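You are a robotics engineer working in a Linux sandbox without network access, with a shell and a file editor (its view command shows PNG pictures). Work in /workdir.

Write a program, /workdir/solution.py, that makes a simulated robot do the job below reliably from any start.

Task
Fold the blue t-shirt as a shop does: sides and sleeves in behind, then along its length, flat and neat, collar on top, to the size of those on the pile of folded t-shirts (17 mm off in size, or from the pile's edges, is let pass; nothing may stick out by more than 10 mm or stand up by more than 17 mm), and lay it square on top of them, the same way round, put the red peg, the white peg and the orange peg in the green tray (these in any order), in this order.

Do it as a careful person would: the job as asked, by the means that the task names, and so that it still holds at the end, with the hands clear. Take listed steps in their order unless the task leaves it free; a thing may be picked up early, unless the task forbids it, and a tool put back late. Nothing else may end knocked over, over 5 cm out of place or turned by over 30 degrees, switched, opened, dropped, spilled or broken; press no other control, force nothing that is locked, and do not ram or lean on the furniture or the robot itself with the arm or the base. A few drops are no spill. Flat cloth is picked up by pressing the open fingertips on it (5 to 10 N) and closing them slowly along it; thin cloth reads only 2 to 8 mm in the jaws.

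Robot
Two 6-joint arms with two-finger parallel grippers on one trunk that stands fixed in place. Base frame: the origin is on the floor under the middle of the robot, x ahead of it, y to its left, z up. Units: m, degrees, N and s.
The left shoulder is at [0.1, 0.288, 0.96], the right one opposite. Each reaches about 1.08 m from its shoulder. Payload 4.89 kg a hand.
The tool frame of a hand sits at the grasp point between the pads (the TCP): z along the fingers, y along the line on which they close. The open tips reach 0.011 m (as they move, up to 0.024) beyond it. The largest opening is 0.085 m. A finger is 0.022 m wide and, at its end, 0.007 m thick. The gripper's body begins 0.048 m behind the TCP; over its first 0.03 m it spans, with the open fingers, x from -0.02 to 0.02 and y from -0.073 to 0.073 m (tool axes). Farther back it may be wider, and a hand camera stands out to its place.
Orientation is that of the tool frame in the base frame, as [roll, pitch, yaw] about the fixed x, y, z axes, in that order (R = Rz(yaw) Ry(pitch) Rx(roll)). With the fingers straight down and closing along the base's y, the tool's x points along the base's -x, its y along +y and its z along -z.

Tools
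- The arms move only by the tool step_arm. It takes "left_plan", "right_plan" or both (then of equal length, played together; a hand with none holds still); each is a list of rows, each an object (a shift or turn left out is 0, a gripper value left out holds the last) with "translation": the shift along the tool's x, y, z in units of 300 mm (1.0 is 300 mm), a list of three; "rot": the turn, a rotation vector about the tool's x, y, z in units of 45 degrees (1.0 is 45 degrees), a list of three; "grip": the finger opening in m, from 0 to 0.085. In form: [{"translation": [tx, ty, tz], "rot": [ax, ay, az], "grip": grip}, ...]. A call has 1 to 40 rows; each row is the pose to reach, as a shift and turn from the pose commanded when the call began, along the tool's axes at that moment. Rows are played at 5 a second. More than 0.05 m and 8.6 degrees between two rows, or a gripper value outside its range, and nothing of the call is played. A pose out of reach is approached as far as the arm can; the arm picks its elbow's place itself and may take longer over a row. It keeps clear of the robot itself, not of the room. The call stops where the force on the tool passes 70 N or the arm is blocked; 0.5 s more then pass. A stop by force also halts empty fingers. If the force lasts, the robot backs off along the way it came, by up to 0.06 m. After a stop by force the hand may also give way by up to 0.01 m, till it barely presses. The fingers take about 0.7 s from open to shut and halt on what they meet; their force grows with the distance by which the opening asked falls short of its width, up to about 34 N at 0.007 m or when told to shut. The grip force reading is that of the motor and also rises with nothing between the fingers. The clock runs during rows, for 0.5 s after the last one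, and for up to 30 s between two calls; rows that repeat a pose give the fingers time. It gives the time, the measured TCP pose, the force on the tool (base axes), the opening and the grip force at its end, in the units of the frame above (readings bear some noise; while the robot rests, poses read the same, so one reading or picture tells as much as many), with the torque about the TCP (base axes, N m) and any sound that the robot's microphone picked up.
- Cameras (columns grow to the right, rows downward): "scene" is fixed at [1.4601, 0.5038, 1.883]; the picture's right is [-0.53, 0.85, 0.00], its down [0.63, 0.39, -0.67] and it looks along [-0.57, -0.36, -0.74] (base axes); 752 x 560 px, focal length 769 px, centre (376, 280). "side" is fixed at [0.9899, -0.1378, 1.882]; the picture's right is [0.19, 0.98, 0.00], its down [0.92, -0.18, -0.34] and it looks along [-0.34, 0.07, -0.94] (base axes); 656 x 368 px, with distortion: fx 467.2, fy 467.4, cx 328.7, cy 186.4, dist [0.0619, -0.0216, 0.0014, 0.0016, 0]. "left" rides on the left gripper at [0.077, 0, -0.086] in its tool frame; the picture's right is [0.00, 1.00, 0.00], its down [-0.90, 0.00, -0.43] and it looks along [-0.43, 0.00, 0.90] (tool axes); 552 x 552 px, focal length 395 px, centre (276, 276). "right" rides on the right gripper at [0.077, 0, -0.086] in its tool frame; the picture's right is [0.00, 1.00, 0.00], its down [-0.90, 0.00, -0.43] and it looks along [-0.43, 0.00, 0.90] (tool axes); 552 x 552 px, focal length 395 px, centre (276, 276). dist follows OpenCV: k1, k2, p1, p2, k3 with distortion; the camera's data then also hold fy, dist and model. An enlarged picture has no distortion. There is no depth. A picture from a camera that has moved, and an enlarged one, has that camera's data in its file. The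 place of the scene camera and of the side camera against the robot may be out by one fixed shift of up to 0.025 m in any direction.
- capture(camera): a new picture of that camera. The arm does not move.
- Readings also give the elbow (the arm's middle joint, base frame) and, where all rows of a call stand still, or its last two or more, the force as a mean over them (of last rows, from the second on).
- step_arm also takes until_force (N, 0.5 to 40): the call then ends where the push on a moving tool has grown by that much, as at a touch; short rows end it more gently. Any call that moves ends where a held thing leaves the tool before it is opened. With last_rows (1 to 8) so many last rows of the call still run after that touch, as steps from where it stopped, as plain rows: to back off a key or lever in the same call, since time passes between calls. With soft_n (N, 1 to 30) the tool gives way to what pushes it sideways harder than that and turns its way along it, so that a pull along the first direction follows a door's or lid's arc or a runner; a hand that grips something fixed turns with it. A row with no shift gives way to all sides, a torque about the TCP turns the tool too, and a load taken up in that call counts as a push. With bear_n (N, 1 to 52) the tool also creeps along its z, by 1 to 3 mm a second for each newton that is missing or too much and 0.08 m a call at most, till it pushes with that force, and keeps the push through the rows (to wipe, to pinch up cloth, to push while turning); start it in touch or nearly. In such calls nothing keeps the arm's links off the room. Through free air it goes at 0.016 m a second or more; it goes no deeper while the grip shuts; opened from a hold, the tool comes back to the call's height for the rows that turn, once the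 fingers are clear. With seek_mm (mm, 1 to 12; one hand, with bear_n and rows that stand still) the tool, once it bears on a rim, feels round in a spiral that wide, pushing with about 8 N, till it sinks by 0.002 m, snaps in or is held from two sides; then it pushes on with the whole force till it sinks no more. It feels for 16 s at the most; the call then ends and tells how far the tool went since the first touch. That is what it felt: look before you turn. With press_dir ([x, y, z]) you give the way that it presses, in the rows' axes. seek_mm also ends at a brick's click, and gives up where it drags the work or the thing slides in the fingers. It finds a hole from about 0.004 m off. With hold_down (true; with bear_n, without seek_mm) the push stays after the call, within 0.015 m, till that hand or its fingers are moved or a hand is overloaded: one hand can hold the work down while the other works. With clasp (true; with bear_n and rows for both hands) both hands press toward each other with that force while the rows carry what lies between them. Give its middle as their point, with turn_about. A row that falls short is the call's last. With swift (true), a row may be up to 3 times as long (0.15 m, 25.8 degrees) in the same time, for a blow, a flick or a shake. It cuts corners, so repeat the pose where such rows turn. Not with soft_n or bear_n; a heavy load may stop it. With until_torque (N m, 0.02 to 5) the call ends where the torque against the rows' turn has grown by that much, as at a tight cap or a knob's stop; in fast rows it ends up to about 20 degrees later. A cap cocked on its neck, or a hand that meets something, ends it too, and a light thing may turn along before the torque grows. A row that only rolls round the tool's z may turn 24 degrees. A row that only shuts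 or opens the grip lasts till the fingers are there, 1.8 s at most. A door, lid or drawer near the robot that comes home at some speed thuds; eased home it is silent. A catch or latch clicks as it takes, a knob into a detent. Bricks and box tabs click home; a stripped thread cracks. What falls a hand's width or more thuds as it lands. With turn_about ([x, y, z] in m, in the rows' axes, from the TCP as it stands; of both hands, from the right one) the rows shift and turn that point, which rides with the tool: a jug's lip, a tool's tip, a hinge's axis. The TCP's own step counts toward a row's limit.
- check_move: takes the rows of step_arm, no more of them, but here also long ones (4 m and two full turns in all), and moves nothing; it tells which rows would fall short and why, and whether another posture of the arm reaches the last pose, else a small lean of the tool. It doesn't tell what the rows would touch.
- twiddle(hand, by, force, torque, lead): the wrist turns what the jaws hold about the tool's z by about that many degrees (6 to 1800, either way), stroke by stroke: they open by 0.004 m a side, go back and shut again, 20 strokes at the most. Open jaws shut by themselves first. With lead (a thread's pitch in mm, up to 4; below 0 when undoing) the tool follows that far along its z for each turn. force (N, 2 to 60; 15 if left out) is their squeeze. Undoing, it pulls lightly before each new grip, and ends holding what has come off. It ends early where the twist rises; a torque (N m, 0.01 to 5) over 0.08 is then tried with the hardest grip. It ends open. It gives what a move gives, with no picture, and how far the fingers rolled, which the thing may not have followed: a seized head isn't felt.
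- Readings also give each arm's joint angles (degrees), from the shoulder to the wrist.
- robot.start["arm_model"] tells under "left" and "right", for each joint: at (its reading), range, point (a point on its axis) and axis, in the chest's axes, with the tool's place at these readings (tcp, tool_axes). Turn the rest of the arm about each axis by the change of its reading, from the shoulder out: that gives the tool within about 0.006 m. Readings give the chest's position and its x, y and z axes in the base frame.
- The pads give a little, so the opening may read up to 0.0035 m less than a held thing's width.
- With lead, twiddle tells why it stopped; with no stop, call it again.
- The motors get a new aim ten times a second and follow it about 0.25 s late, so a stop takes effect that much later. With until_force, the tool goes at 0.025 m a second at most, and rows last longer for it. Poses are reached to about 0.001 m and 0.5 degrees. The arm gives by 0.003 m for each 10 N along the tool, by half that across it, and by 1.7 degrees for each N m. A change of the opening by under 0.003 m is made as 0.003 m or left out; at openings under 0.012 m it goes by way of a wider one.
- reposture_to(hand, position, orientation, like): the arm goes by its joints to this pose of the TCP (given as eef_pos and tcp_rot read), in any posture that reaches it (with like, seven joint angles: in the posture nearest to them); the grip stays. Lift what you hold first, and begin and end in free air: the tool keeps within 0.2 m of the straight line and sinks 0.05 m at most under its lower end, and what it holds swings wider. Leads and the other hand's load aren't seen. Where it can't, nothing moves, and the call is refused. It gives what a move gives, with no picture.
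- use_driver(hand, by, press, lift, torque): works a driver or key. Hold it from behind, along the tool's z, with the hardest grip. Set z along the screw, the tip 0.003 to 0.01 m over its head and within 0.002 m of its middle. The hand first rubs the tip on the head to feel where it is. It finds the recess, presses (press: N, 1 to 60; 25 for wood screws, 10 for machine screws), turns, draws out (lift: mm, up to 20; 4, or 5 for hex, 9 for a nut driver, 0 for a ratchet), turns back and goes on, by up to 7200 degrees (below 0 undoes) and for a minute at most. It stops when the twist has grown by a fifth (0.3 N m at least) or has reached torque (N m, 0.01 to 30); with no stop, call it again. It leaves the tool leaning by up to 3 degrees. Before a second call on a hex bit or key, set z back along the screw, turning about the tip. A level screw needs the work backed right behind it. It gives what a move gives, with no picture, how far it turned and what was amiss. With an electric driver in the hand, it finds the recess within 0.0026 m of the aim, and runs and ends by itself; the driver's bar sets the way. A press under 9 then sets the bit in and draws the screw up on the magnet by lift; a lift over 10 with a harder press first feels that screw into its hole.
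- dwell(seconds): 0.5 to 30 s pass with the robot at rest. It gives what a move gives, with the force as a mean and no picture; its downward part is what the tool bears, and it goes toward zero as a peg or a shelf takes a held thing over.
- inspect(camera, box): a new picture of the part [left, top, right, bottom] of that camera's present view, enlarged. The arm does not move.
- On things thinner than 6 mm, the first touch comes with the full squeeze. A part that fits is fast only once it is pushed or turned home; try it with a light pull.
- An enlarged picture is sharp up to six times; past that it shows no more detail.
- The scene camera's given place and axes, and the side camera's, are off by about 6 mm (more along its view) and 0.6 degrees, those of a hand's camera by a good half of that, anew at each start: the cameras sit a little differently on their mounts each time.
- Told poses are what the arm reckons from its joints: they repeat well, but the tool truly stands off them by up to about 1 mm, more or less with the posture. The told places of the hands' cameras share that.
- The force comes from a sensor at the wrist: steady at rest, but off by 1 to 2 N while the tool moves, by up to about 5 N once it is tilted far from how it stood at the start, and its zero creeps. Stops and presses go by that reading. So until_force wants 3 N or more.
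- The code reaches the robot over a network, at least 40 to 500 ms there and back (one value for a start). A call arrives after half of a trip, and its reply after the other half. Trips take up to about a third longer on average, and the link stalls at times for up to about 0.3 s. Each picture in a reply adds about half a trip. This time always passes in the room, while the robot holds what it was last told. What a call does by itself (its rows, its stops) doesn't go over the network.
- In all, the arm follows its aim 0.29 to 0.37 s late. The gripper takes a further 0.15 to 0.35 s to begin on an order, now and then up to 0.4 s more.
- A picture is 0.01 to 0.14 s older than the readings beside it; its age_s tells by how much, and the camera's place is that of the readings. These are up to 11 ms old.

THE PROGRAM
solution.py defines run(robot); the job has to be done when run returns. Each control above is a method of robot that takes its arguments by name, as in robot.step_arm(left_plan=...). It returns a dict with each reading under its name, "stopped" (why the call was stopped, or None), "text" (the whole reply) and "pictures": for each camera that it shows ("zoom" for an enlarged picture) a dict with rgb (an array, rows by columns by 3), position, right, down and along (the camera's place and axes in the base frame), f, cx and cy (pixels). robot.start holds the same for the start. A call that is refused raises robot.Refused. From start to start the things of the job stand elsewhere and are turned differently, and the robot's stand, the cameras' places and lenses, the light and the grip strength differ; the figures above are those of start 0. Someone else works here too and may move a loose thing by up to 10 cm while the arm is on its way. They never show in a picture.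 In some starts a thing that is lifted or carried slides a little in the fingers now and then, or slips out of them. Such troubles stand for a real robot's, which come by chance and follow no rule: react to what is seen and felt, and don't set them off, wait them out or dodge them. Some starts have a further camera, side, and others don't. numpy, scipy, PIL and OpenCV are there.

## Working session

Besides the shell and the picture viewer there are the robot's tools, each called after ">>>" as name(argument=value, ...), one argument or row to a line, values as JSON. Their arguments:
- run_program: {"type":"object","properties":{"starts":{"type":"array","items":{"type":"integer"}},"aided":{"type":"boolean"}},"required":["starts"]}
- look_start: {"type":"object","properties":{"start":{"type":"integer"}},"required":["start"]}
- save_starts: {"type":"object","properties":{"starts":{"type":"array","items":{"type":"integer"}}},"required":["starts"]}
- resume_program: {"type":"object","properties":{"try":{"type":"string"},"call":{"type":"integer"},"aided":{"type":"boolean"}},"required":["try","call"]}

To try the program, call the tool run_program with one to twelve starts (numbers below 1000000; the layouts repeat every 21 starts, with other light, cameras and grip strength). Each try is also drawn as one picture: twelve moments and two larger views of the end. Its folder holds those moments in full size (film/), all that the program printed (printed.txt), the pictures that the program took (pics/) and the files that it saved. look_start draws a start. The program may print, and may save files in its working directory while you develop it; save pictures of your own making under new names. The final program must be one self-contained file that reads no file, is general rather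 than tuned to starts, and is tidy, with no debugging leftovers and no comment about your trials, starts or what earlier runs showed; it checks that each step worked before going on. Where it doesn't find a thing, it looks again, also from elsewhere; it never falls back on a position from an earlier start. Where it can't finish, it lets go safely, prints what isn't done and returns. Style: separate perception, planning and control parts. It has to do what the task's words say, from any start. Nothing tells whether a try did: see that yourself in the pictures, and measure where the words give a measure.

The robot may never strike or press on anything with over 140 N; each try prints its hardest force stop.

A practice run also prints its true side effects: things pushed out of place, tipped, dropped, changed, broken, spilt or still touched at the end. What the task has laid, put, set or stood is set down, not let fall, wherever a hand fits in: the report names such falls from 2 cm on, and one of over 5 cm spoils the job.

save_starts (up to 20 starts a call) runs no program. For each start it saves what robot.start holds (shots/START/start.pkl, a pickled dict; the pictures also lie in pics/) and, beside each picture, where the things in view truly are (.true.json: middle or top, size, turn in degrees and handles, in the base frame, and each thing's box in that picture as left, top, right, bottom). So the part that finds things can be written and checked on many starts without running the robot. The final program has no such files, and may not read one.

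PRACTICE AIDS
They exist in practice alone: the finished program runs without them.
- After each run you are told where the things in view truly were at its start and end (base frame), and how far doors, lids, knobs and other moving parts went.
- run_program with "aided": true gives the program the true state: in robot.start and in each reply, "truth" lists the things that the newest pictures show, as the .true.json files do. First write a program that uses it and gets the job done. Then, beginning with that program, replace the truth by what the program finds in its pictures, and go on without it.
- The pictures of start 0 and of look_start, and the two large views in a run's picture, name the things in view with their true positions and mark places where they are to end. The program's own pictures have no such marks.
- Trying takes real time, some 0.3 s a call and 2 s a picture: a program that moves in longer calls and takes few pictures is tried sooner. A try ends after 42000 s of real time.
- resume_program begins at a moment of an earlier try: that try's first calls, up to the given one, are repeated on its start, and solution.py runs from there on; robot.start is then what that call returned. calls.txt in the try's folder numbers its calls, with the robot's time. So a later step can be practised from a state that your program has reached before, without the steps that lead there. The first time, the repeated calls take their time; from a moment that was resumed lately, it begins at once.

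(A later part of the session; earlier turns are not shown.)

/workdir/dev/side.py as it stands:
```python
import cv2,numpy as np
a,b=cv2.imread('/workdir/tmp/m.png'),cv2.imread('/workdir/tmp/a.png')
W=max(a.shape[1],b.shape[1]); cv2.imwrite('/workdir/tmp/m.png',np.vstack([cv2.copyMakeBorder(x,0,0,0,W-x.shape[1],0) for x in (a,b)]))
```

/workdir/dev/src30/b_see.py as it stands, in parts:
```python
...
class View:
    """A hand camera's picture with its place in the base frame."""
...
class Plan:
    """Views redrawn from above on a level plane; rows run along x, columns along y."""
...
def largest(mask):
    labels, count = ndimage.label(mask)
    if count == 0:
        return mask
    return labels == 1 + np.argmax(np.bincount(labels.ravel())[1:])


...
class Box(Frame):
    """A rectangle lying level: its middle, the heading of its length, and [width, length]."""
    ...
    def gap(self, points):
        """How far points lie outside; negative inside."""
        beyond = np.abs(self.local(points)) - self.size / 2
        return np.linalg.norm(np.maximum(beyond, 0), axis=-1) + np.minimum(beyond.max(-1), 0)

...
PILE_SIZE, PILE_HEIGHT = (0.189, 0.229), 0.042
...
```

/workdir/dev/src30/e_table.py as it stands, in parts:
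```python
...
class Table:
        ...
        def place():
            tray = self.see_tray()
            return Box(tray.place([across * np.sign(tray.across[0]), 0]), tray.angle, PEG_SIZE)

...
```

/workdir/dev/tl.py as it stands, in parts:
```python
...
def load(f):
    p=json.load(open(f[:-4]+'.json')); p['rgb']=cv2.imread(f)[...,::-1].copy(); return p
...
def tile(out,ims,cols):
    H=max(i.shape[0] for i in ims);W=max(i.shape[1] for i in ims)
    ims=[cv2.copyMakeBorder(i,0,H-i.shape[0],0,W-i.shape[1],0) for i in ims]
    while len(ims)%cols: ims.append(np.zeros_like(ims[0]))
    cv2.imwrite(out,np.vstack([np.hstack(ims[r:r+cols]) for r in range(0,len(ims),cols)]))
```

```bash
cd /workdir && cat dev/z_dev.py dev/lay.py dev/res.py dev/x9.py; ls dev | head -100
```

```text
import time, json
np.set_printoptions(precision=3,suppress=True,linewidth=200)
_log=None
def log(*a):
    global _log
    if _log is None: _log=open('log.txt','w')
    print(*a,file=_log,flush=True)
class Spy:
    """logs calls and saves pictures (development only)"""
    def __init__(s,r):
        s.r=r; s.start=r.start; s.n=0; s.t0=time.time(); s.clock=r.start['clock']; s.Refused=r.Refused; s.tag='v'
        s.truth={t['name']:t for t in r.start.get('truth',[])}
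    def step_arm(s,**kw):
        t=time.time(); r=s.r.step_arm(**kw); s.n+=1
        txt=''
        for h in HANDS:
            if h+'_plan' in kw:
                n=len(kw[h+'_plan']); M=Rotation.from_euler("xyz",r[h+"_tcp_rot"],degrees=True).as_matrix(); q=pose_from_axes(r[h+'_eef_pos']+PAD_END*M[:,2],M,0)
                if norm(q[:3]-rest_pose(h)[:3])>0.01: txt+=f" | {h[0]} {q[:3]} {np.round(q[3:]).astype(int)} F{np.round(r[h+'_wrist_force'],1)} w{r[h+'_gripper_width']}"
        log(f"#{s.n} t{r['clock']:.0f}+{r['clock']-s.clock:.1f} {n}r R{time.time()-s.t0:.0f}{txt} {(r['stopped'] or '')[:110]} {r.get('sound') or ''}")
        s.clock=r['clock']; return r
    def capture(s,camera):
        r=s.r.capture(camera=camera); s.n+=1
        s.truth.update({t['name']:t for t in r.get('truth',[])})
        t={t['name']:t for t in r.get('truth',[])}.get('blue t-shirt'); p=r['pictures'][camera]
        log(f'#{s.n} PIC',camera,s.tag,*(('own',t['own_corners'],'neck',t['neck'],'top',t['top_z']) if t and s.tag[:3] not in ('the','sca') else ()))
        name=f'v{s.n:03d}_{s.tag}'
        cv2.imwrite(name+'.png',p['rgb'][...,::-1])
        json.dump({k:np.asarray(v).tolist() for k,v in p.items() if k!='rgb'}|{'truth':t,'all':r.get('truth'),'gains':np.asarray(s.arms.gains.get(camera,1.0)).tolist()},open(name+'.json','w'))
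        return r
    def __getattr__(s,k): return getattr(s.r,k)
def snap(a,tag,cam='scene'):
    a.robot.tag=tag; a.robot.capture(cam)
def spied(robot):
    s=Spy(robot); s.arms=Arms(s); return s.arms
def true(a,*names):
    log('   TRUE',*[(n,a.robot.truth[n]['centre'],a.robot.truth[n]['yaw']) for n in names if n in a.robot.truth])
PEGS={0: [0.733, 0.391], 1: [0.669, 0.201], 2: [0.734, 0.434], 3: [0.719, 0.449], 4: [0.693, 0.719], 5: [0.692, 0.247], 6: [0.654, 0.245], 7: [0.707, 0.324], 8: [0.651, 0.222], 9: [0.675, 0.413], 10: [0.681, 0.488], 11: [0.715, 0.6], 12: [0.742, 0.236], 13: [0.694, 0.081], 14: [0.676, 0.232], 15: [0.697, 0.258], 16: [0.667, 0.075], 17: [0.654, 0.402], 18: [0.645, 0.436], 19: [0.671, 0.146]}
def layout(a):
    c=np.array(a.robot.truth['red peg']['centre'][:2]); return min(PEGS,key=lambda i:np.linalg.norm(c-PEGS[i]))


class DevTable(Table):
    def __init__(s, arms, pile=None):
        s.arms, s.z, s.edge, s.topped, s.lane = arms, 0.7402, 0.58, False, 0.65
        arms.gains = {'right': np.array([1.054, 1, 0.890]), 'left': np.array([1.058, 1, 0.830])}
        s.top = Box([0.93, -0.3025], 90, [0.7, 1.325])
        s.tray = Box([0.68, -0.69], -90, TRAY_SIZE)
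        s.pile_home = Box([0.919, -0.686], 151, PILE_SIZE); s.pile = pile or s.pile_home
        s.basket = Box([1.121, 0.239], 0, BASKET_SIZE); s.basket_home = Box([0.907, 0.124], -4, BASKET_SIZE)
        s.pegs = {c: Box([0.652, y], 0, PEG_SIZE) for c, y in (('red', -0.492), ('white', -0.442), ('orange', -0.391))}

SC = {'position': None}
def zoom(a, tag, xy, half=0.2, cam='scene', z=0.77):
    s = a.robot
    if cam not in SC:
        SC[cam] = s.r.capture(camera=cam)['pictures'][cam]; s.n += 1
    p = SC[cam]; loc = np.array([p['right'], p['down'], p['along']]) @ (np.r_[xy[:2], z] - p['position'])
    c = np.array([p['cx'], p['cy']]) + p['f'] * loc[:2] / loc[2]; r = p['f'] * half / loc[2]
    H, W = p['rgb'].shape[:2]
    box = [int(max(c[0] - r, 0)), int(max(c[1] - 0.8 * r, 0)), int(min(c[0] + r, W - 1)), int(min(c[1] + 0.8 * r, H - 1))]
    rep = s.r.inspect(camera=cam, box=box); s.n += 1
    t = {t['name']: t for t in rep.get('truth', [])}.get('blue t-shirt')
    log(f'#{s.n} ZOOM', tag, t and {k: t[k] for k in t if k != 'name'}); log('   PILE', [(x['centre'], x['yaw']) for x in rep.get('truth', []) if x['name'].startswith('folded')])
    im = rep['pictures']['zoom']['rgb']
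    cv2.imwrite(f'z{s.n:03d}_{tag}.png', (255 * (im[..., ::-1] / 255.) ** 0.7).astype(np.uint8))

def oblique(sh, tag, xy, z, hand, turn=0, dist=0.3, lean=50):
    a = sh.arms; away = outward(hand, xy) + turn
    q = pose((0, 0), 0, away, lean * unit(away))
    pitch = np.radians(90 - lean - 25.5 + 14)
    q[:3] = np.r_[xy[:2], z] - np.r_[dist * np.cos(pitch) * unit(away), -dist * np.sin(pitch)] - axes(q) @ CAMERA_PLACE
    q[2] = max(q[2], sh.z + 0.1)
    sh.table.send({hand: q}, {hand: OPEN}); a.robot.tag = tag; a.look(hand)

def begin(robot, pile=None):
    a = spied(robot); t = DevTable(a, pile); sh = Folding(t)
    return a, t, sh

def stereo(sh, tag, xy, z, hand='right'):
    a = sh.arms
    q = look_pose(hand, [*xy, z], 0.3, 0)
    for dy in (-0.05, 0.05):
        sh.table.send({hand: shifted(q, [0, dy])}, {hand: OPEN}); a.robot.tag = tag; a.look(hand)

def pat(sh, hand, p, closing, z, force=8, opening=0.04):
    a, t = sh.arms, sh.table
    q = pinch_pose(hand, p, z, closing, outward(hand, p), opening)
    t.send({hand: shifted(q, z=0.05)}, {hand: opening})
    a.lower({hand: shifted(q, z=-0.01)}, force); a.lift([hand], 0.05)

_stack = Folding.check_stack
def check_stack(s):
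    s.table.send({}); zoom(s.arms, 'on', s.table.pile.origin, z=0.8)
    try: _stack(s)
    finally: oblique(s, 'obl', s.table.pile.origin, 0.8, 'right')
Folding.check_stack = check_stack
a_geo.py
b2_things.py
b_see.py
c_arm.py
crop.py
e10.py
e11.py
e7.py
e8.py
e9.py
ed.py
fake.py
fake2.py
fake3.py
fake7.py
fake8.py
hm.py
last.sh
lay.py
lg.sh
lib10.py
lib7.py
mont.py
old
old2
ortho.py
pl.py
res.py
side.py
src17
src19
src27
src28
src29
src30
t_basket.py
t_first.py
t_fit.py
t_grips.py
t_hang.py
t_line.py
t_mid.py
t_moved.py
t_pack.py
t_peg.py
t_pile.py
t_pull.py
t_push.py
t_sag.py
t_scene.py
t_seq.py
t_side.py
t_slip.py
t_state.py
t_stick.py
t_truth.py
tl.py
x1.py
x2.py
x3.py
x4.py
x5.py
x6.py
x7.py
x8.py
x9.py
z_dev.py
```

```bash
cd /workdir && cat dev/hm.py | head -50; cat dev/t_state.py | head -40
```

```text
"""hm.py base_z files(pairs)...: stereo height maps"""
import sys; sys.path.insert(0,'/workdir/dev')
from t_fit import *
base=float(sys.argv[1]); fs=sys.argv[2:]; ims=[]
for f,g in zip(fs[::2],fs[1::2]):
    ps=[load(f),load(g)]; vs=[View(p) for p in ps]; c=np.array(ps[0]['truth']['centre'][:2])
    hs=np.arange(-0.004,0.05,0.001); costs=[]
    for h in hs:
        a=[Plan([v],c,base+h,0.15,0.001).rgb.astype(np.float32).sum(2) for v in vs]
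        a=[ndimage.gaussian_filter(np.log(x+10),0.8)-ndimage.gaussian_filter(np.log(x+10),4) for x in a]
        a=[x/np.sqrt(ndimage.gaussian_filter(x*x,5)+1e-5) for x in a]
        costs.append(ndimage.gaussian_filter((a[0]-a[1])**2,5))
    H=ndimage.median_filter(hs[np.argmin(costs,0)],7)*1000
    plan=Plan(vs,c,base+0.02,0.15,0.001); m=ndimage.binary_erosion(ndimage.binary_fill_holes(largest(is_blue(plan.rgb))),iterations=6)
    print(f,'pct 10/50/90/99',np.percentile(H[m],[10,50,90,99]),'truth top',round(ps[0]['truth']['top_z']-base,3))
    col=cv2.applyColorMap(np.clip(H/40*255,0,255).astype(np.uint8),cv2.COLORMAP_TURBO); col[~m]=0
    col=col[::-1,::-1].copy()
    for r in range(30,300,30):
        for k in range(30,300,30):
            if m[::-1,::-1][r,k]: cv2.putText(col,str(int(H[::-1,::-1][r,k])),(k-7,r+4),0,0.35,(0,0,0),1)
    ims+= [cv2.resize(x,(420,420)) for x in (show(plan),col)]
tile('/workdir/tmp/a.png',ims,4)
"""t_state.py cols files: states with the decision"""
exec(open('/workdir/dev/tl.py').read())
LOG=[]
def log(*a): LOG.append(a)
def cloth_of(f):
    p=load(f); v=View(p,np.array(p.get('gains',1.0))); t=p.get('truth'); c=v.on_plane(v.centre,0.745)
    if t and norm(np.array(t['centre'][:2])-c)<0.25: c=np.array(t['centre'][:2])
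    plan=Plan([v],c,0.744,0.3,0.002); return Cloth(plan,True),t
def one(f):
    cl,t=cloth_of(f); plan=cl.plan; lines=[]; lab=f.split('/')[-2].replace('start','')[1:]+' '+f.split('/')[-1][1:4]; LOG.clear()
    h=cl.far_side(); nf=sum('fit' in l[0] for l in LOG); sd=[l[1:] for l in LOG if 'side' in l[0]]
    if h:
        lab+=f' {"SB"[nf-1]}'; lines=[(cl.frame.place([SPREAD,BOTTOM][nf-1][:,:2]),(255,255,255))]
        lines+=[([p+k*cl.frame.across for k in np.arange(-.02,.02,.002)],(0,0,255)) for p in h]
    im=show(plan,lines,lab)
    cv2.putText(im,' '.join(str(l[4]) for l in LOG if 'fit' in l[0]),(3,im.shape[0]-5),0,0.4,(255,255,255),1)
    for k,s in enumerate(sd): cv2.putText(im,' '.join(map(str,s)),(3,28+13*k),0,0.4,(0,0,0),1)
    if t:
        for k,q in enumerate(t['own_corners']+[t['neck']]):
            r,cc=im.shape[0]-(np.array(q[:2])-plan.corner)/plan.step; cv2.putText(im,'0123n'[k],(int(cc)-4,int(r)+4),0,0.45,(0,255,255),1)
    return im
if __name__=='__main__':
    from multiprocessing import Pool
    tile('/workdir/tmp/a.png',Pool(2).map(one,sys.argv[2:]),int(sys.argv[1]))
```

```bash
cd /workdir && cat dev/tl.py && cat > dev/t_rel.py <<'EOF'
"""t_rel.py: relief maps with their match cost, from the logs of run dirs"""
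exec(open('/workdir/dev/tl.py').read())
import re,glob
def log(*a): pass
def full(views, box, z):
    heights, costs = np.arange(-0.005, 0.06, 0.001), []
    for height in heights:
        grains = []
        for view in views:
            plan = Plan([view], box.origin, z + height, 0.15, 0.001)
            light = np.log(plan.rgb.sum(-1, dtype=np.float32) + 10)
            grain = cv2.GaussianBlur(light, (0, 0), 0.8) - cv2.GaussianBlur(light, (0, 0), 4)
            grains.append(grain / np.sqrt(cv2.GaussianBlur(grain ** 2, (0, 0), 5) + 1e-5))
        costs.append(cv2.GaussianBlur((grains[0] - grains[1]) ** 2, (0, 0), 5)[::3, ::3])
    return plan.xy[::3, ::3], heights, np.array(costs)
def jobs(d):
    out=[];pile=None;box=None;pics=[];on=False
    for l in open(d+'/log.txt'):
        m=re.match(r'   found pile \[ *(\S+) +(\S+?) *\] (\S+)',l)
        if m: pile=Box([float(m[1]),float(m[2])],float(m[3]),PILE_SIZE)
        m=re.match(r'   folded \[ *(\S+) +(\S+?) *\] (\S+) \[ *(\S+) +(\S+?) *\]',l)
        if m: box=Box([float(m[1]),float(m[2])],float(m[3]),[float(m[4]),float(m[5])]); on=False
        if 'ZOOM on' in l: on=True
        m=re.match(r'#(\d+) PIC \w+ st$',l.strip())
        if m: pics.append(f'{d}/v{int(m[1]):03d}_st.png')
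        if l.startswith('   relief'): out.append((pics[-2:],pile if on else box,0.7402+PILE_HEIGHT*on,on))
    return out
def one(j):
    fs,box,z,on=j
    vs=[View(p,np.array(p['gains'])) for p in map(load,fs)]
    b=Box(box.place([0, 0.006]), box.angle, box.size - [0.008, 0.035])
    places,hs,costs=full(vs,b,z)
    return dict(f=fs[0],on=on,places=places,hs=hs,costs=costs.astype(np.float16),gap=b.gap(places))
if __name__=='__main__':
    from multiprocessing import Pool
    import pickle
    js=[j for d in sys.argv[1:] for j in jobs(d)]
    pickle.dump(Pool(2).map(one,js),open('/tmp/rel.pkl','wb'))
EOF
time python dev/t_rel.py runs/030_start*
```

```text
import sys,json,time,glob,os
for _f in sorted(glob.glob('/workdir/src/[a-c]*.py')): exec(compile(open(_f).read(),_f,'exec'))
np.set_printoptions(precision=3,suppress=True,linewidth=200)
def load(f):
    p=json.load(open(f[:-4]+'.json')); p['rgb']=cv2.imread(f)[...,::-1].copy(); return p
def show(plan,lines=(),label='',pts=()):
    o=plan.rgb.astype('f4'); o=np.clip(255*(o/max(1,np.percentile(o.max(-1),90))*0.85)**0.85,0,255).astype('u1')[...,::-1].copy()
    o[~plan.seen]//=2
    for L,c in lines:
        for p in L:
            r,cc=(p-plan.corner)/plan.step; cv2.circle(o,(int(round(cc)),int(round(r))),0,c,-1)
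    for p in pts:
        r,cc=(np.array(p[:2])-plan.corner)/plan.step; cv2.drawMarker(o,(int(round(cc)),int(round(r))),(0,0,255),0,7,1)
    o=o[::-1,::-1].copy(); cv2.putText(o,label,(3,13),0,0.42,(0,0,0),3);cv2.putText(o,label,(3,13),0,0.42,(0,255,255),1); return o
def tile(out,ims,cols):
    H=max(i.shape[0] for i in ims);W=max(i.shape[1] for i in ims)
    ims=[cv2.copyMakeBorder(i,0,H-i.shape[0],0,W-i.shape[1],0) for i in ims]
    while len(ims)%cols: ims.append(np.zeros_like(ims[0]))
    cv2.imwrite(out,np.vstack([np.hstack(ims[r:r+cols]) for r in range(0,len(ims),cols)]))
real	0m34.844s
user	1m3.252s
sys	0m0.738s
```

```bash
cd /workdir && cat > /tmp/r2.py <<'EOF'
exec(open('/workdir/dev/tl.py').read())
import pickle
R=pickle.load(open('/tmp/rel.pkl','rb')); ims=[]
for r in R:
    c=r['costs'].astype(np.float32); H=ndimage.median_filter(r['hs'][np.argmin(c,0)],5); m=c.min(0); ins=r['gap']<-0.012
    out=[]
    for lim in (9,0.9,0.7,0.5):
        ok=ins&(ndimage.maximum_filter(m,3)<lim); h=H[ok]
        out.append(f"{ok.sum()/ins.sum():.2f} {np.percentile(h,99.5)-np.median(h):.3f} {h.max()-np.median(h):.3f}" if ok.sum()>20 else 'none')
    print(r['f'][5:], 'ON ' if r['on'] else '   ', 'cost med %.2f'%np.median(m[ins]),' | '.join(out))
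    if r['on']:
        col=cv2.applyColorMap(np.clip(H/0.05*255,0,255).astype(np.uint8),cv2.COLORMAP_TURBO); col[~ins]=0
        g=cv2.cvtColor(np.clip(m*150,0,255).astype(np.uint8),cv2.COLOR_GRAY2BGR); g[~ins]=0
        im=np.hstack([cv2.resize(x[::-1,::-1][12:-12,8:-8],None,fx=2.3,fy=2.3,interpolation=cv2.INTER_NEAREST) for x in (col,g)])
        cv2.putText(im,r['f'][9:-7],(3,12),0,0.4,(255,255,255),1); ims.append(im)
tile('/tmp/m.png',ims,4)
EOF
python /tmp/r2.py
```

```text
030_start84/v378_st.png     cost med 0.12 1.00 0.011 0.011 | 0.99 0.011 0.011 | 0.98 0.011 0.011 | 0.97 0.011 0.011
030_start84/v386_st.png     cost med 0.11 1.00 0.009 0.009 | 0.99 0.009 0.009 | 0.98 0.009 0.009 | 0.97 0.009 0.009
030_start84/v410_st.png ON  cost med 0.04 1.00 0.005 0.005 | 1.00 0.005 0.005 | 1.00 0.005 0.005 | 0.99 0.005 0.005
030_start85/v164_st.png     cost med 0.12 1.00 0.012 0.017 | 1.00 0.012 0.017 | 0.99 0.012 0.017 | 0.97 0.012 0.017
030_start85/v172_st.png     cost med 0.12 1.00 0.009 0.010 | 1.00 0.009 0.010 | 1.00 0.009 0.010 | 0.99 0.009 0.010
030_start85/v198_st.png ON  cost med 0.10 1.00 0.011 0.012 | 1.00 0.011 0.012 | 1.00 0.011 0.012 | 0.98 0.011 0.012
030_start86/v189_st.png     cost med 0.06 1.00 0.008 0.010 | 1.00 0.008 0.010 | 1.00 0.008 0.010 | 0.98 0.008 0.010
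030_start86/v220_st.png ON  cost med 0.05 1.00 0.008 0.009 | 1.00 0.008 0.009 | 1.00 0.008 0.009 | 0.98 0.008 0.009
030_start87/v269_st.png     cost med 0.14 1.00 0.016 0.017 | 1.00 0.016 0.017 | 1.00 0.016 0.017 | 0.98 0.016 0.017
030_start87/v277_st.png     cost med 0.11 1.00 0.012 0.014 | 1.00 0.012 0.014 | 1.00 0.012 0.014 | 0.99 0.012 0.014
030_start87/v285_st.png     cost med 0.14 1.00 0.008 0.008 | 1.00 0.008 0.008 | 1.00 0.008 0.008 | 1.00 0.008 0.008
030_start87/v315_st.png ON  cost med 0.21 1.00 0.014 0.041 | 1.00 0.014 0.041 | 1.00 0.014 0.041 | 0.96 0.008 0.040
030_start88/v158_st.png     cost med 0.22 1.00 0.010 0.011 | 0.99 0.010 0.011 | 0.95 0.010 0.011 | 0.85 0.010 0.011
030_start88/v182_st.png ON  cost med 0.24 1.00 0.010 0.012 | 0.99 0.009 0.012 | 0.96 0.008 0.011 | 0.84 0.008 0.010
030_start89/v272_st.png     cost med 0.09 1.00 0.012 0.013 | 0.99 0.012 0.013 | 0.99 0.012 0.013 | 0.98 0.012 0.013
030_start89/v280_st.png     cost med 0.07 1.00 0.009 0.010 | 0.99 0.009 0.010 | 0.99 0.009 0.010 | 0.98 0.009 0.010
030_start89/v310_st.png ON  cost med 0.09 1.00 0.015 0.015 | 1.00 0.015 0.015 | 0.99 0.015 0.015 | 0.97 0.015 0.015
030_start89/v318_st.png ON  cost med 0.20 1.00 0.014 0.036 | 0.98 0.014 0.016 | 0.96 0.014 0.016 | 0.88 0.014 0.016
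030_start89/v326_st.png ON  cost med 0.22 1.00 0.018 0.019 | 0.99 0.018 0.019 | 0.98 0.018 0.019 | 0.91 0.018 0.019
030_start89/v334_st.png ON  cost med 0.38 1.00 0.019 0.035 | 0.98 0.019 0.035 | 0.84 0.019 0.035 | 0.53 0.024 0.036
030_start89/v342_st.png ON  cost med 0.19 1.00 0.016 0.016 | 1.00 0.016 0.016 | 0.99 0.016 0.016 | 0.94 0.016 0.016
030_start91/v179_st.png     cost med 0.19 1.00 0.010 0.011 | 1.00 0.010 0.011 | 0.97 0.010 0.011 | 0.91 0.010 0.011
030_start91/v211_st.png ON  cost med 0.24 1.00 0.031 0.036 | 0.99 0.031 0.036 | 0.96 0.028 0.036 | 0.83 0.024 0.036
030_start91/v219_st.png ON  cost med 0.22 1.00 0.012 0.038 | 0.98 0.011 0.038 | 0.95 0.011 0.038 | 0.87 0.011 0.038
030_start92/v170_st.png     cost med 0.10 1.00 0.011 0.012 | 1.00 0.011 0.012 | 1.00 0.011 0.012 | 0.99 0.011 0.012
030_start92/v178_st.png     cost med 0.11 1.00 0.011 0.012 | 1.00 0.011 0.012 | 0.99 0.011 0.012 | 0.98 0.011 0.012
030_start92/v186_st.png     cost med 0.11 1.00 0.010 0.012 | 1.00 0.010 0.012 | 1.00 0.010 0.012 | 0.99 0.010 0.012
030_start92/v211_st.png ON  cost med 0.05 1.00 0.006 0.007 | 1.00 0.006 0.007 | 1.00 0.006 0.007 | 1.00 0.006 0.007
030_start93/v295_st.png     cost med 0.11 1.00 0.013 0.013 | 0.99 0.013 0.013 | 0.98 0.013 0.013 | 0.95 0.013 0.013
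030_start93/v303_st.png     cost med 0.09 1.00 0.006 0.007 | 0.99 0.006 0.007 | 0.98 0.006 0.007 | 0.96 0.006 0.007
030_start93/v327_st.png ON  cost med 0.05 1.00 0.010 0.023 | 0.99 0.010 0.011 | 0.99 0.010 0.011 | 0.97 0.010 0.011
030_start94/v187_st.png     cost med 0.08 1.00 0.009 0.009 | 1.00 0.009 0.009 | 1.00 0.009 0.009 | 0.99 0.009 0.009
030_start94/v211_st.png ON  cost med 0.23 1.00 0.007 0.008 | 1.00 0.007 0.008 | 0.99 0.007 0.008 | 0.93 0.007 0.008
030_start95/v460_st.png     cost med 0.11 1.00 0.016 0.017 | 1.00 0.016 0.017 | 0.99 0.016 0.017 | 0.98 0.016 0.017
030_start95/v468_st.png     cost med 0.17 1.00 0.013 0.013 | 1.00 0.013 0.013 | 1.00 0.013 0.013 | 0.97 0.013 0.013
030_start95/v476_st.png     cost med 0.15 1.00 0.009 0.009 | 1.00 0.009 0.009 | 0.99 0.009 0.009 | 0.99 0.009 0.009
030_start95/v500_st.png ON  cost med 0.10 1.00 0.029 0.031 | 1.00 0.029 0.031 | 0.98 0.030 0.031 | 0.96 0.031 0.031
030_start95/v508_st.png ON  cost med 0.10 1.00 0.008 0.024 | 0.99 0.008 0.024 | 0.99 0.008 0.024 | 0.96 0.007 0.023
```

View /tmp/m.png

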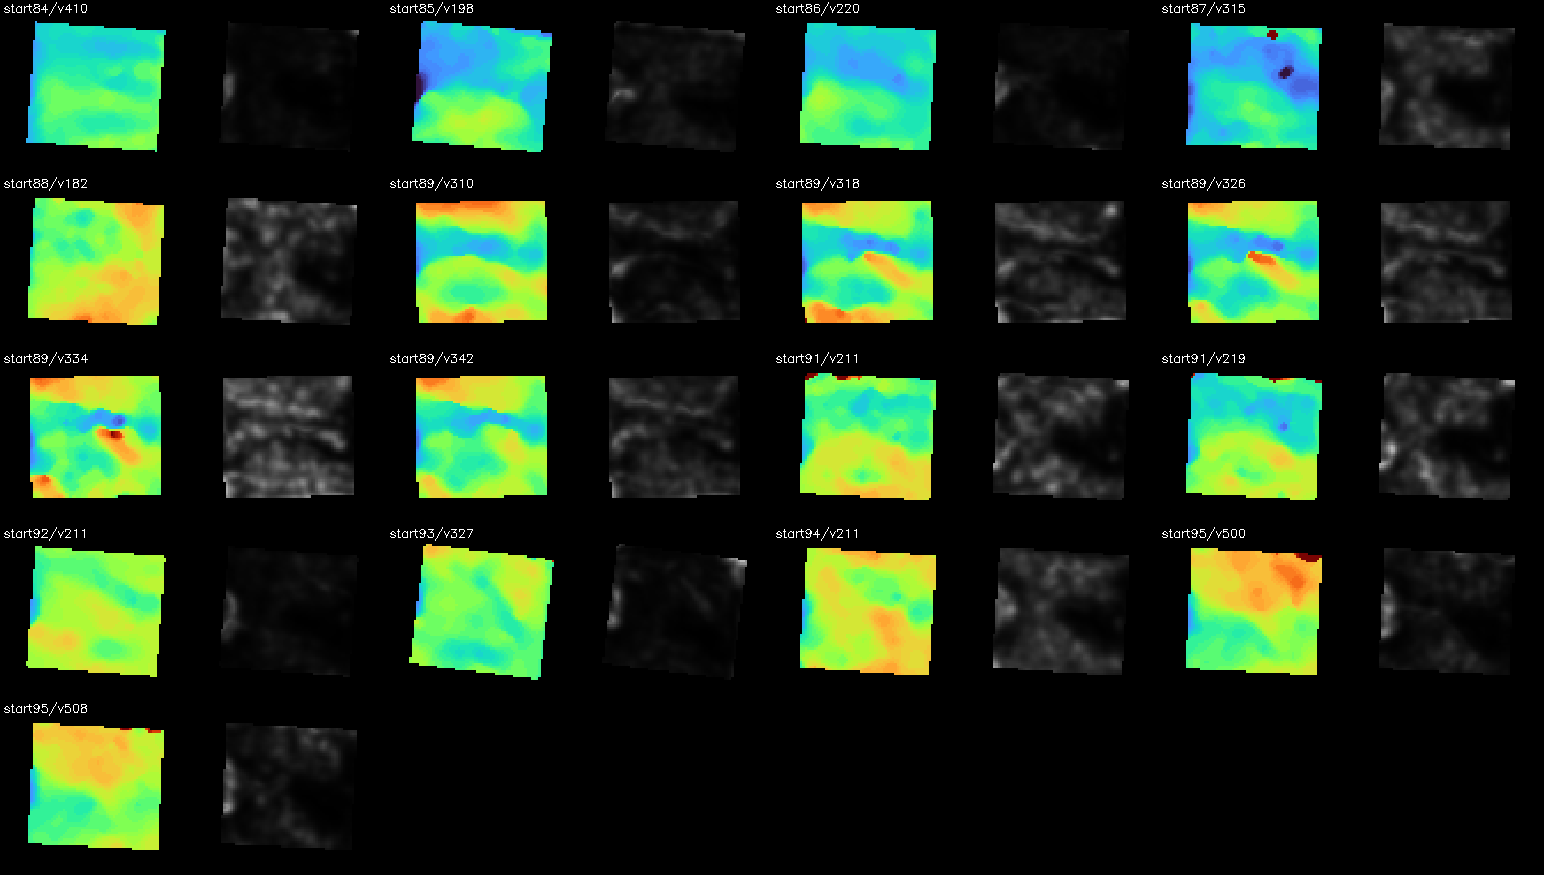

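```bash
cd /workdir && cat > /tmp/r3.py <<'EOF'
exec(open('/workdir/dev/tl.py').read())
import pickle
R=pickle.load(open('/tmp/rel.pkl','rb')); ims=[]
for r in R:
    c=r['costs'].astype(np.float32); H=ndimage.median_filter(r['hs'][np.argmin(c,0)],5); ins=r['gap']<-0.012
    out=[]
    for lim in (9,0.016,0.012,0.009):
        ok=largest(ins&(ndimage.morphological_gradient(H,3)<lim)); h=H[ok]
        out.append(f"{ok.sum()/ins.sum():.2f} {np.percentile(h,99.5)-np.median(h):.3f} {h.max()-np.median(h):.3f} {np.percentile(h,99.5)-np.percentile(h,10):.3f}")
    print(r['f'][9:-7], 'ON ' if r['on'] else '   ', ' | '.join(out))
EOF
python /tmp/r3.py
```

```text
start84/v378     1.00 0.011 0.011 0.016 | 1.00 0.011 0.011 0.016 | 1.00 0.011 0.011 0.016 | 0.99 0.011 0.011 0.016
start84/v386     1.00 0.009 0.009 0.014 | 1.00 0.009 0.009 0.014 | 1.00 0.009 0.009 0.014 | 1.00 0.009 0.009 0.014
start84/v410 ON  1.00 0.005 0.005 0.010 | 1.00 0.005 0.005 0.010 | 1.00 0.005 0.005 0.010 | 1.00 0.005 0.005 0.010
start85/v164     1.00 0.012 0.017 0.019 | 0.99 0.012 0.013 0.019 | 0.98 0.012 0.013 0.019 | 0.97 0.012 0.013 0.019
start85/v172     1.00 0.009 0.010 0.015 | 1.00 0.009 0.010 0.015 | 0.99 0.009 0.010 0.015 | 0.99 0.009 0.010 0.015
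start85/v198 ON  1.00 0.011 0.012 0.017 | 0.99 0.011 0.012 0.017 | 0.99 0.011 0.012 0.017 | 0.98 0.011 0.012 0.016
start86/v189     1.00 0.008 0.010 0.014 | 1.00 0.008 0.010 0.014 | 1.00 0.008 0.010 0.014 | 1.00 0.008 0.010 0.014
start86/v220 ON  1.00 0.008 0.009 0.013 | 1.00 0.008 0.009 0.013 | 1.00 0.008 0.009 0.013 | 1.00 0.008 0.009 0.013
start87/v269     1.00 0.016 0.017 0.022 | 1.00 0.016 0.017 0.022 | 1.00 0.016 0.017 0.022 | 0.99 0.016 0.017 0.022
start87/v277     1.00 0.012 0.014 0.017 | 1.00 0.012 0.014 0.017 | 1.00 0.012 0.014 0.017 | 1.00 0.012 0.014 0.017
start87/v285     1.00 0.008 0.008 0.013 | 1.00 0.008 0.008 0.013 | 1.00 0.008 0.008 0.013 | 1.00 0.008 0.008 0.013
start87/v315 ON  1.00 0.014 0.041 0.019 | 0.99 0.008 0.009 0.013 | 0.99 0.008 0.009 0.013 | 0.98 0.008 0.009 0.013
start88/v158     1.00 0.010 0.011 0.017 | 1.00 0.010 0.011 0.017 | 1.00 0.010 0.011 0.017 | 1.00 0.010 0.011 0.017
start88/v182 ON  1.00 0.010 0.012 0.016 | 1.00 0.010 0.012 0.016 | 1.00 0.010 0.012 0.016 | 1.00 0.010 0.012 0.016
start89/v272     1.00 0.012 0.013 0.024 | 1.00 0.012 0.013 0.024 | 0.99 0.012 0.013 0.024 | 0.98 0.012 0.013 0.024
start89/v280     1.00 0.009 0.010 0.021 | 1.00 0.009 0.010 0.021 | 1.00 0.009 0.010 0.021 | 0.98 0.009 0.010 0.021
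start89/v310 ON  1.00 0.015 0.015 0.024 | 1.00 0.015 0.015 0.024 | 0.99 0.015 0.015 0.024 | 0.96 0.015 0.015 0.024
start89/v318 ON  1.00 0.014 0.036 0.023 | 0.98 0.014 0.016 0.023 | 0.96 0.014 0.016 0.023 | 0.93 0.014 0.016 0.023
start89/v326 ON  1.00 0.018 0.019 0.026 | 0.99 0.018 0.019 0.026 | 0.97 0.018 0.019 0.026 | 0.94 0.018 0.019 0.026
start89/v334 ON  1.00 0.019 0.035 0.026 | 0.97 0.017 0.025 0.024 | 0.95 0.017 0.025 0.024 | 0.91 0.015 0.017 0.021
start89/v342 ON  1.00 0.016 0.016 0.023 | 1.00 0.016 0.016 0.023 | 0.98 0.016 0.016 0.023 | 0.95 0.016 0.016 0.023
start91/v179     1.00 0.010 0.011 0.016 | 1.00 0.010 0.011 0.016 | 0.99 0.009 0.010 0.016 | 0.98 0.009 0.010 0.016
start91/v211 ON  1.00 0.031 0.036 0.036 | 0.98 0.011 0.015 0.016 | 0.97 0.011 0.011 0.016 | 0.96 0.011 0.011 0.016
start91/v219 ON  1.00 0.012 0.038 0.018 | 0.98 0.011 0.011 0.017 | 0.98 0.011 0.011 0.017 | 0.97 0.011 0.011 0.017
start92/v170     1.00 0.011 0.012 0.018 | 1.00 0.011 0.012 0.018 | 1.00 0.011 0.012 0.018 | 0.99 0.011 0.012 0.018
start92/v178     1.00 0.011 0.012 0.017 | 1.00 0.011 0.012 0.017 | 1.00 0.011 0.012 0.017 | 0.99 0.011 0.012 0.017
start92/v186     1.00 0.010 0.012 0.016 | 1.00 0.010 0.012 0.016 | 1.00 0.010 0.012 0.016 | 1.00 0.010 0.012 0.016
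start92/v211 ON  1.00 0.006 0.007 0.010 | 1.00 0.006 0.007 0.010 | 1.00 0.006 0.007 0.010 | 0.99 0.006 0.007 0.010
start93/v295     1.00 0.013 0.013 0.019 | 1.00 0.013 0.013 0.019 | 0.99 0.013 0.013 0.019 | 0.99 0.013 0.013 0.019
start93/v303     1.00 0.006 0.007 0.012 | 1.00 0.006 0.007 0.012 | 1.00 0.006 0.007 0.012 | 0.99 0.006 0.007 0.012
start93/v327 ON  1.00 0.010 0.023 0.014 | 1.00 0.010 0.011 0.014 | 0.99 0.010 0.011 0.014 | 0.99 0.010 0.011 0.014
start94/v187     1.00 0.009 0.009 0.015 | 1.00 0.009 0.009 0.015 | 1.00 0.009 0.009 0.015 | 1.00 0.009 0.009 0.015
start94/v211 ON  1.00 0.007 0.008 0.013 | 1.00 0.007 0.008 0.013 | 1.00 0.007 0.008 0.013 | 1.00 0.007 0.008 0.013
start95/v460     1.00 0.016 0.017 0.024 | 1.00 0.016 0.017 0.024 | 1.00 0.016 0.017 0.024 | 0.99 0.016 0.017 0.024
start95/v468     1.00 0.013 0.013 0.020 | 1.00 0.013 0.013 0.020 | 0.99 0.013 0.013 0.020 | 0.98 0.013 0.013 0.020
start95/v476     1.00 0.009 0.009 0.017 | 1.00 0.009 0.009 0.017 | 0.99 0.009 0.009 0.017 | 0.99 0.009 0.009 0.017
start95/v500 ON  1.00 0.029 0.031 0.037 | 0.98 0.012 0.016 0.019 | 0.98 0.012 0.012 0.019 | 0.98 0.012 0.012 0.019
start95/v508 ON  1.00 0.008 0.024 0.015 | 0.99 0.008 0.008 0.015 | 0.98 0.008 0.008 0.015 | 0.98 0.008 0.008 0.015
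```

```bash
cd /workdir && grep -nE "TROUBLE" runs/030_start90/log.txt | head -5; n=$(grep -nE "not found" runs/030_start90/log.txt | head -1 | cut -d: -f1); echo $n; grep -hoE "w0\.01[2-7][0-9]*" runs/030*/log.txt runs/029*/log.txt | sort | uniq -c; grep -hoE "w0\.0(0[01][0-9]*)?( |$)" runs/030*/log.txt runs/029*/log.txt | sort | uniq -c
```

```text
159:TROUBLE Trouble('the t-shirt slipped out of the fingers') ['spread', 'lay_by_side', 'carry']
162:TROUBLE Trouble('an arm was stopped on its way: stopped in row 5 (left hand): the held thing left the tool; the commanded pose is now the measured one') ['spread', 'hang_out', 'send', 'travel']
208:TROUBLE Trouble('the t-shirt was not found') ['spread', 'see']
254:TROUBLE Trouble('the t-shirt was not found') ['spread', 'see']
300:TROUBLE Trouble('the t-shirt was not found') ['spread', 'see']
208
     15 w0.012
      1 w0.0121
      1 w0.0123
      4 w0.0124
     13 w0.0125
     53 w0.0147
    174 w0.0148
     65 w0.0149
      9 w0.015
     60 w0.0151
     65 w0.0152
     16 w0.0153
     10 w0.0 
      3 w0.0011 
      7 w0.0015 
     27 w0.0016 
      1 w0.0018 
      4 w0.0019 
```

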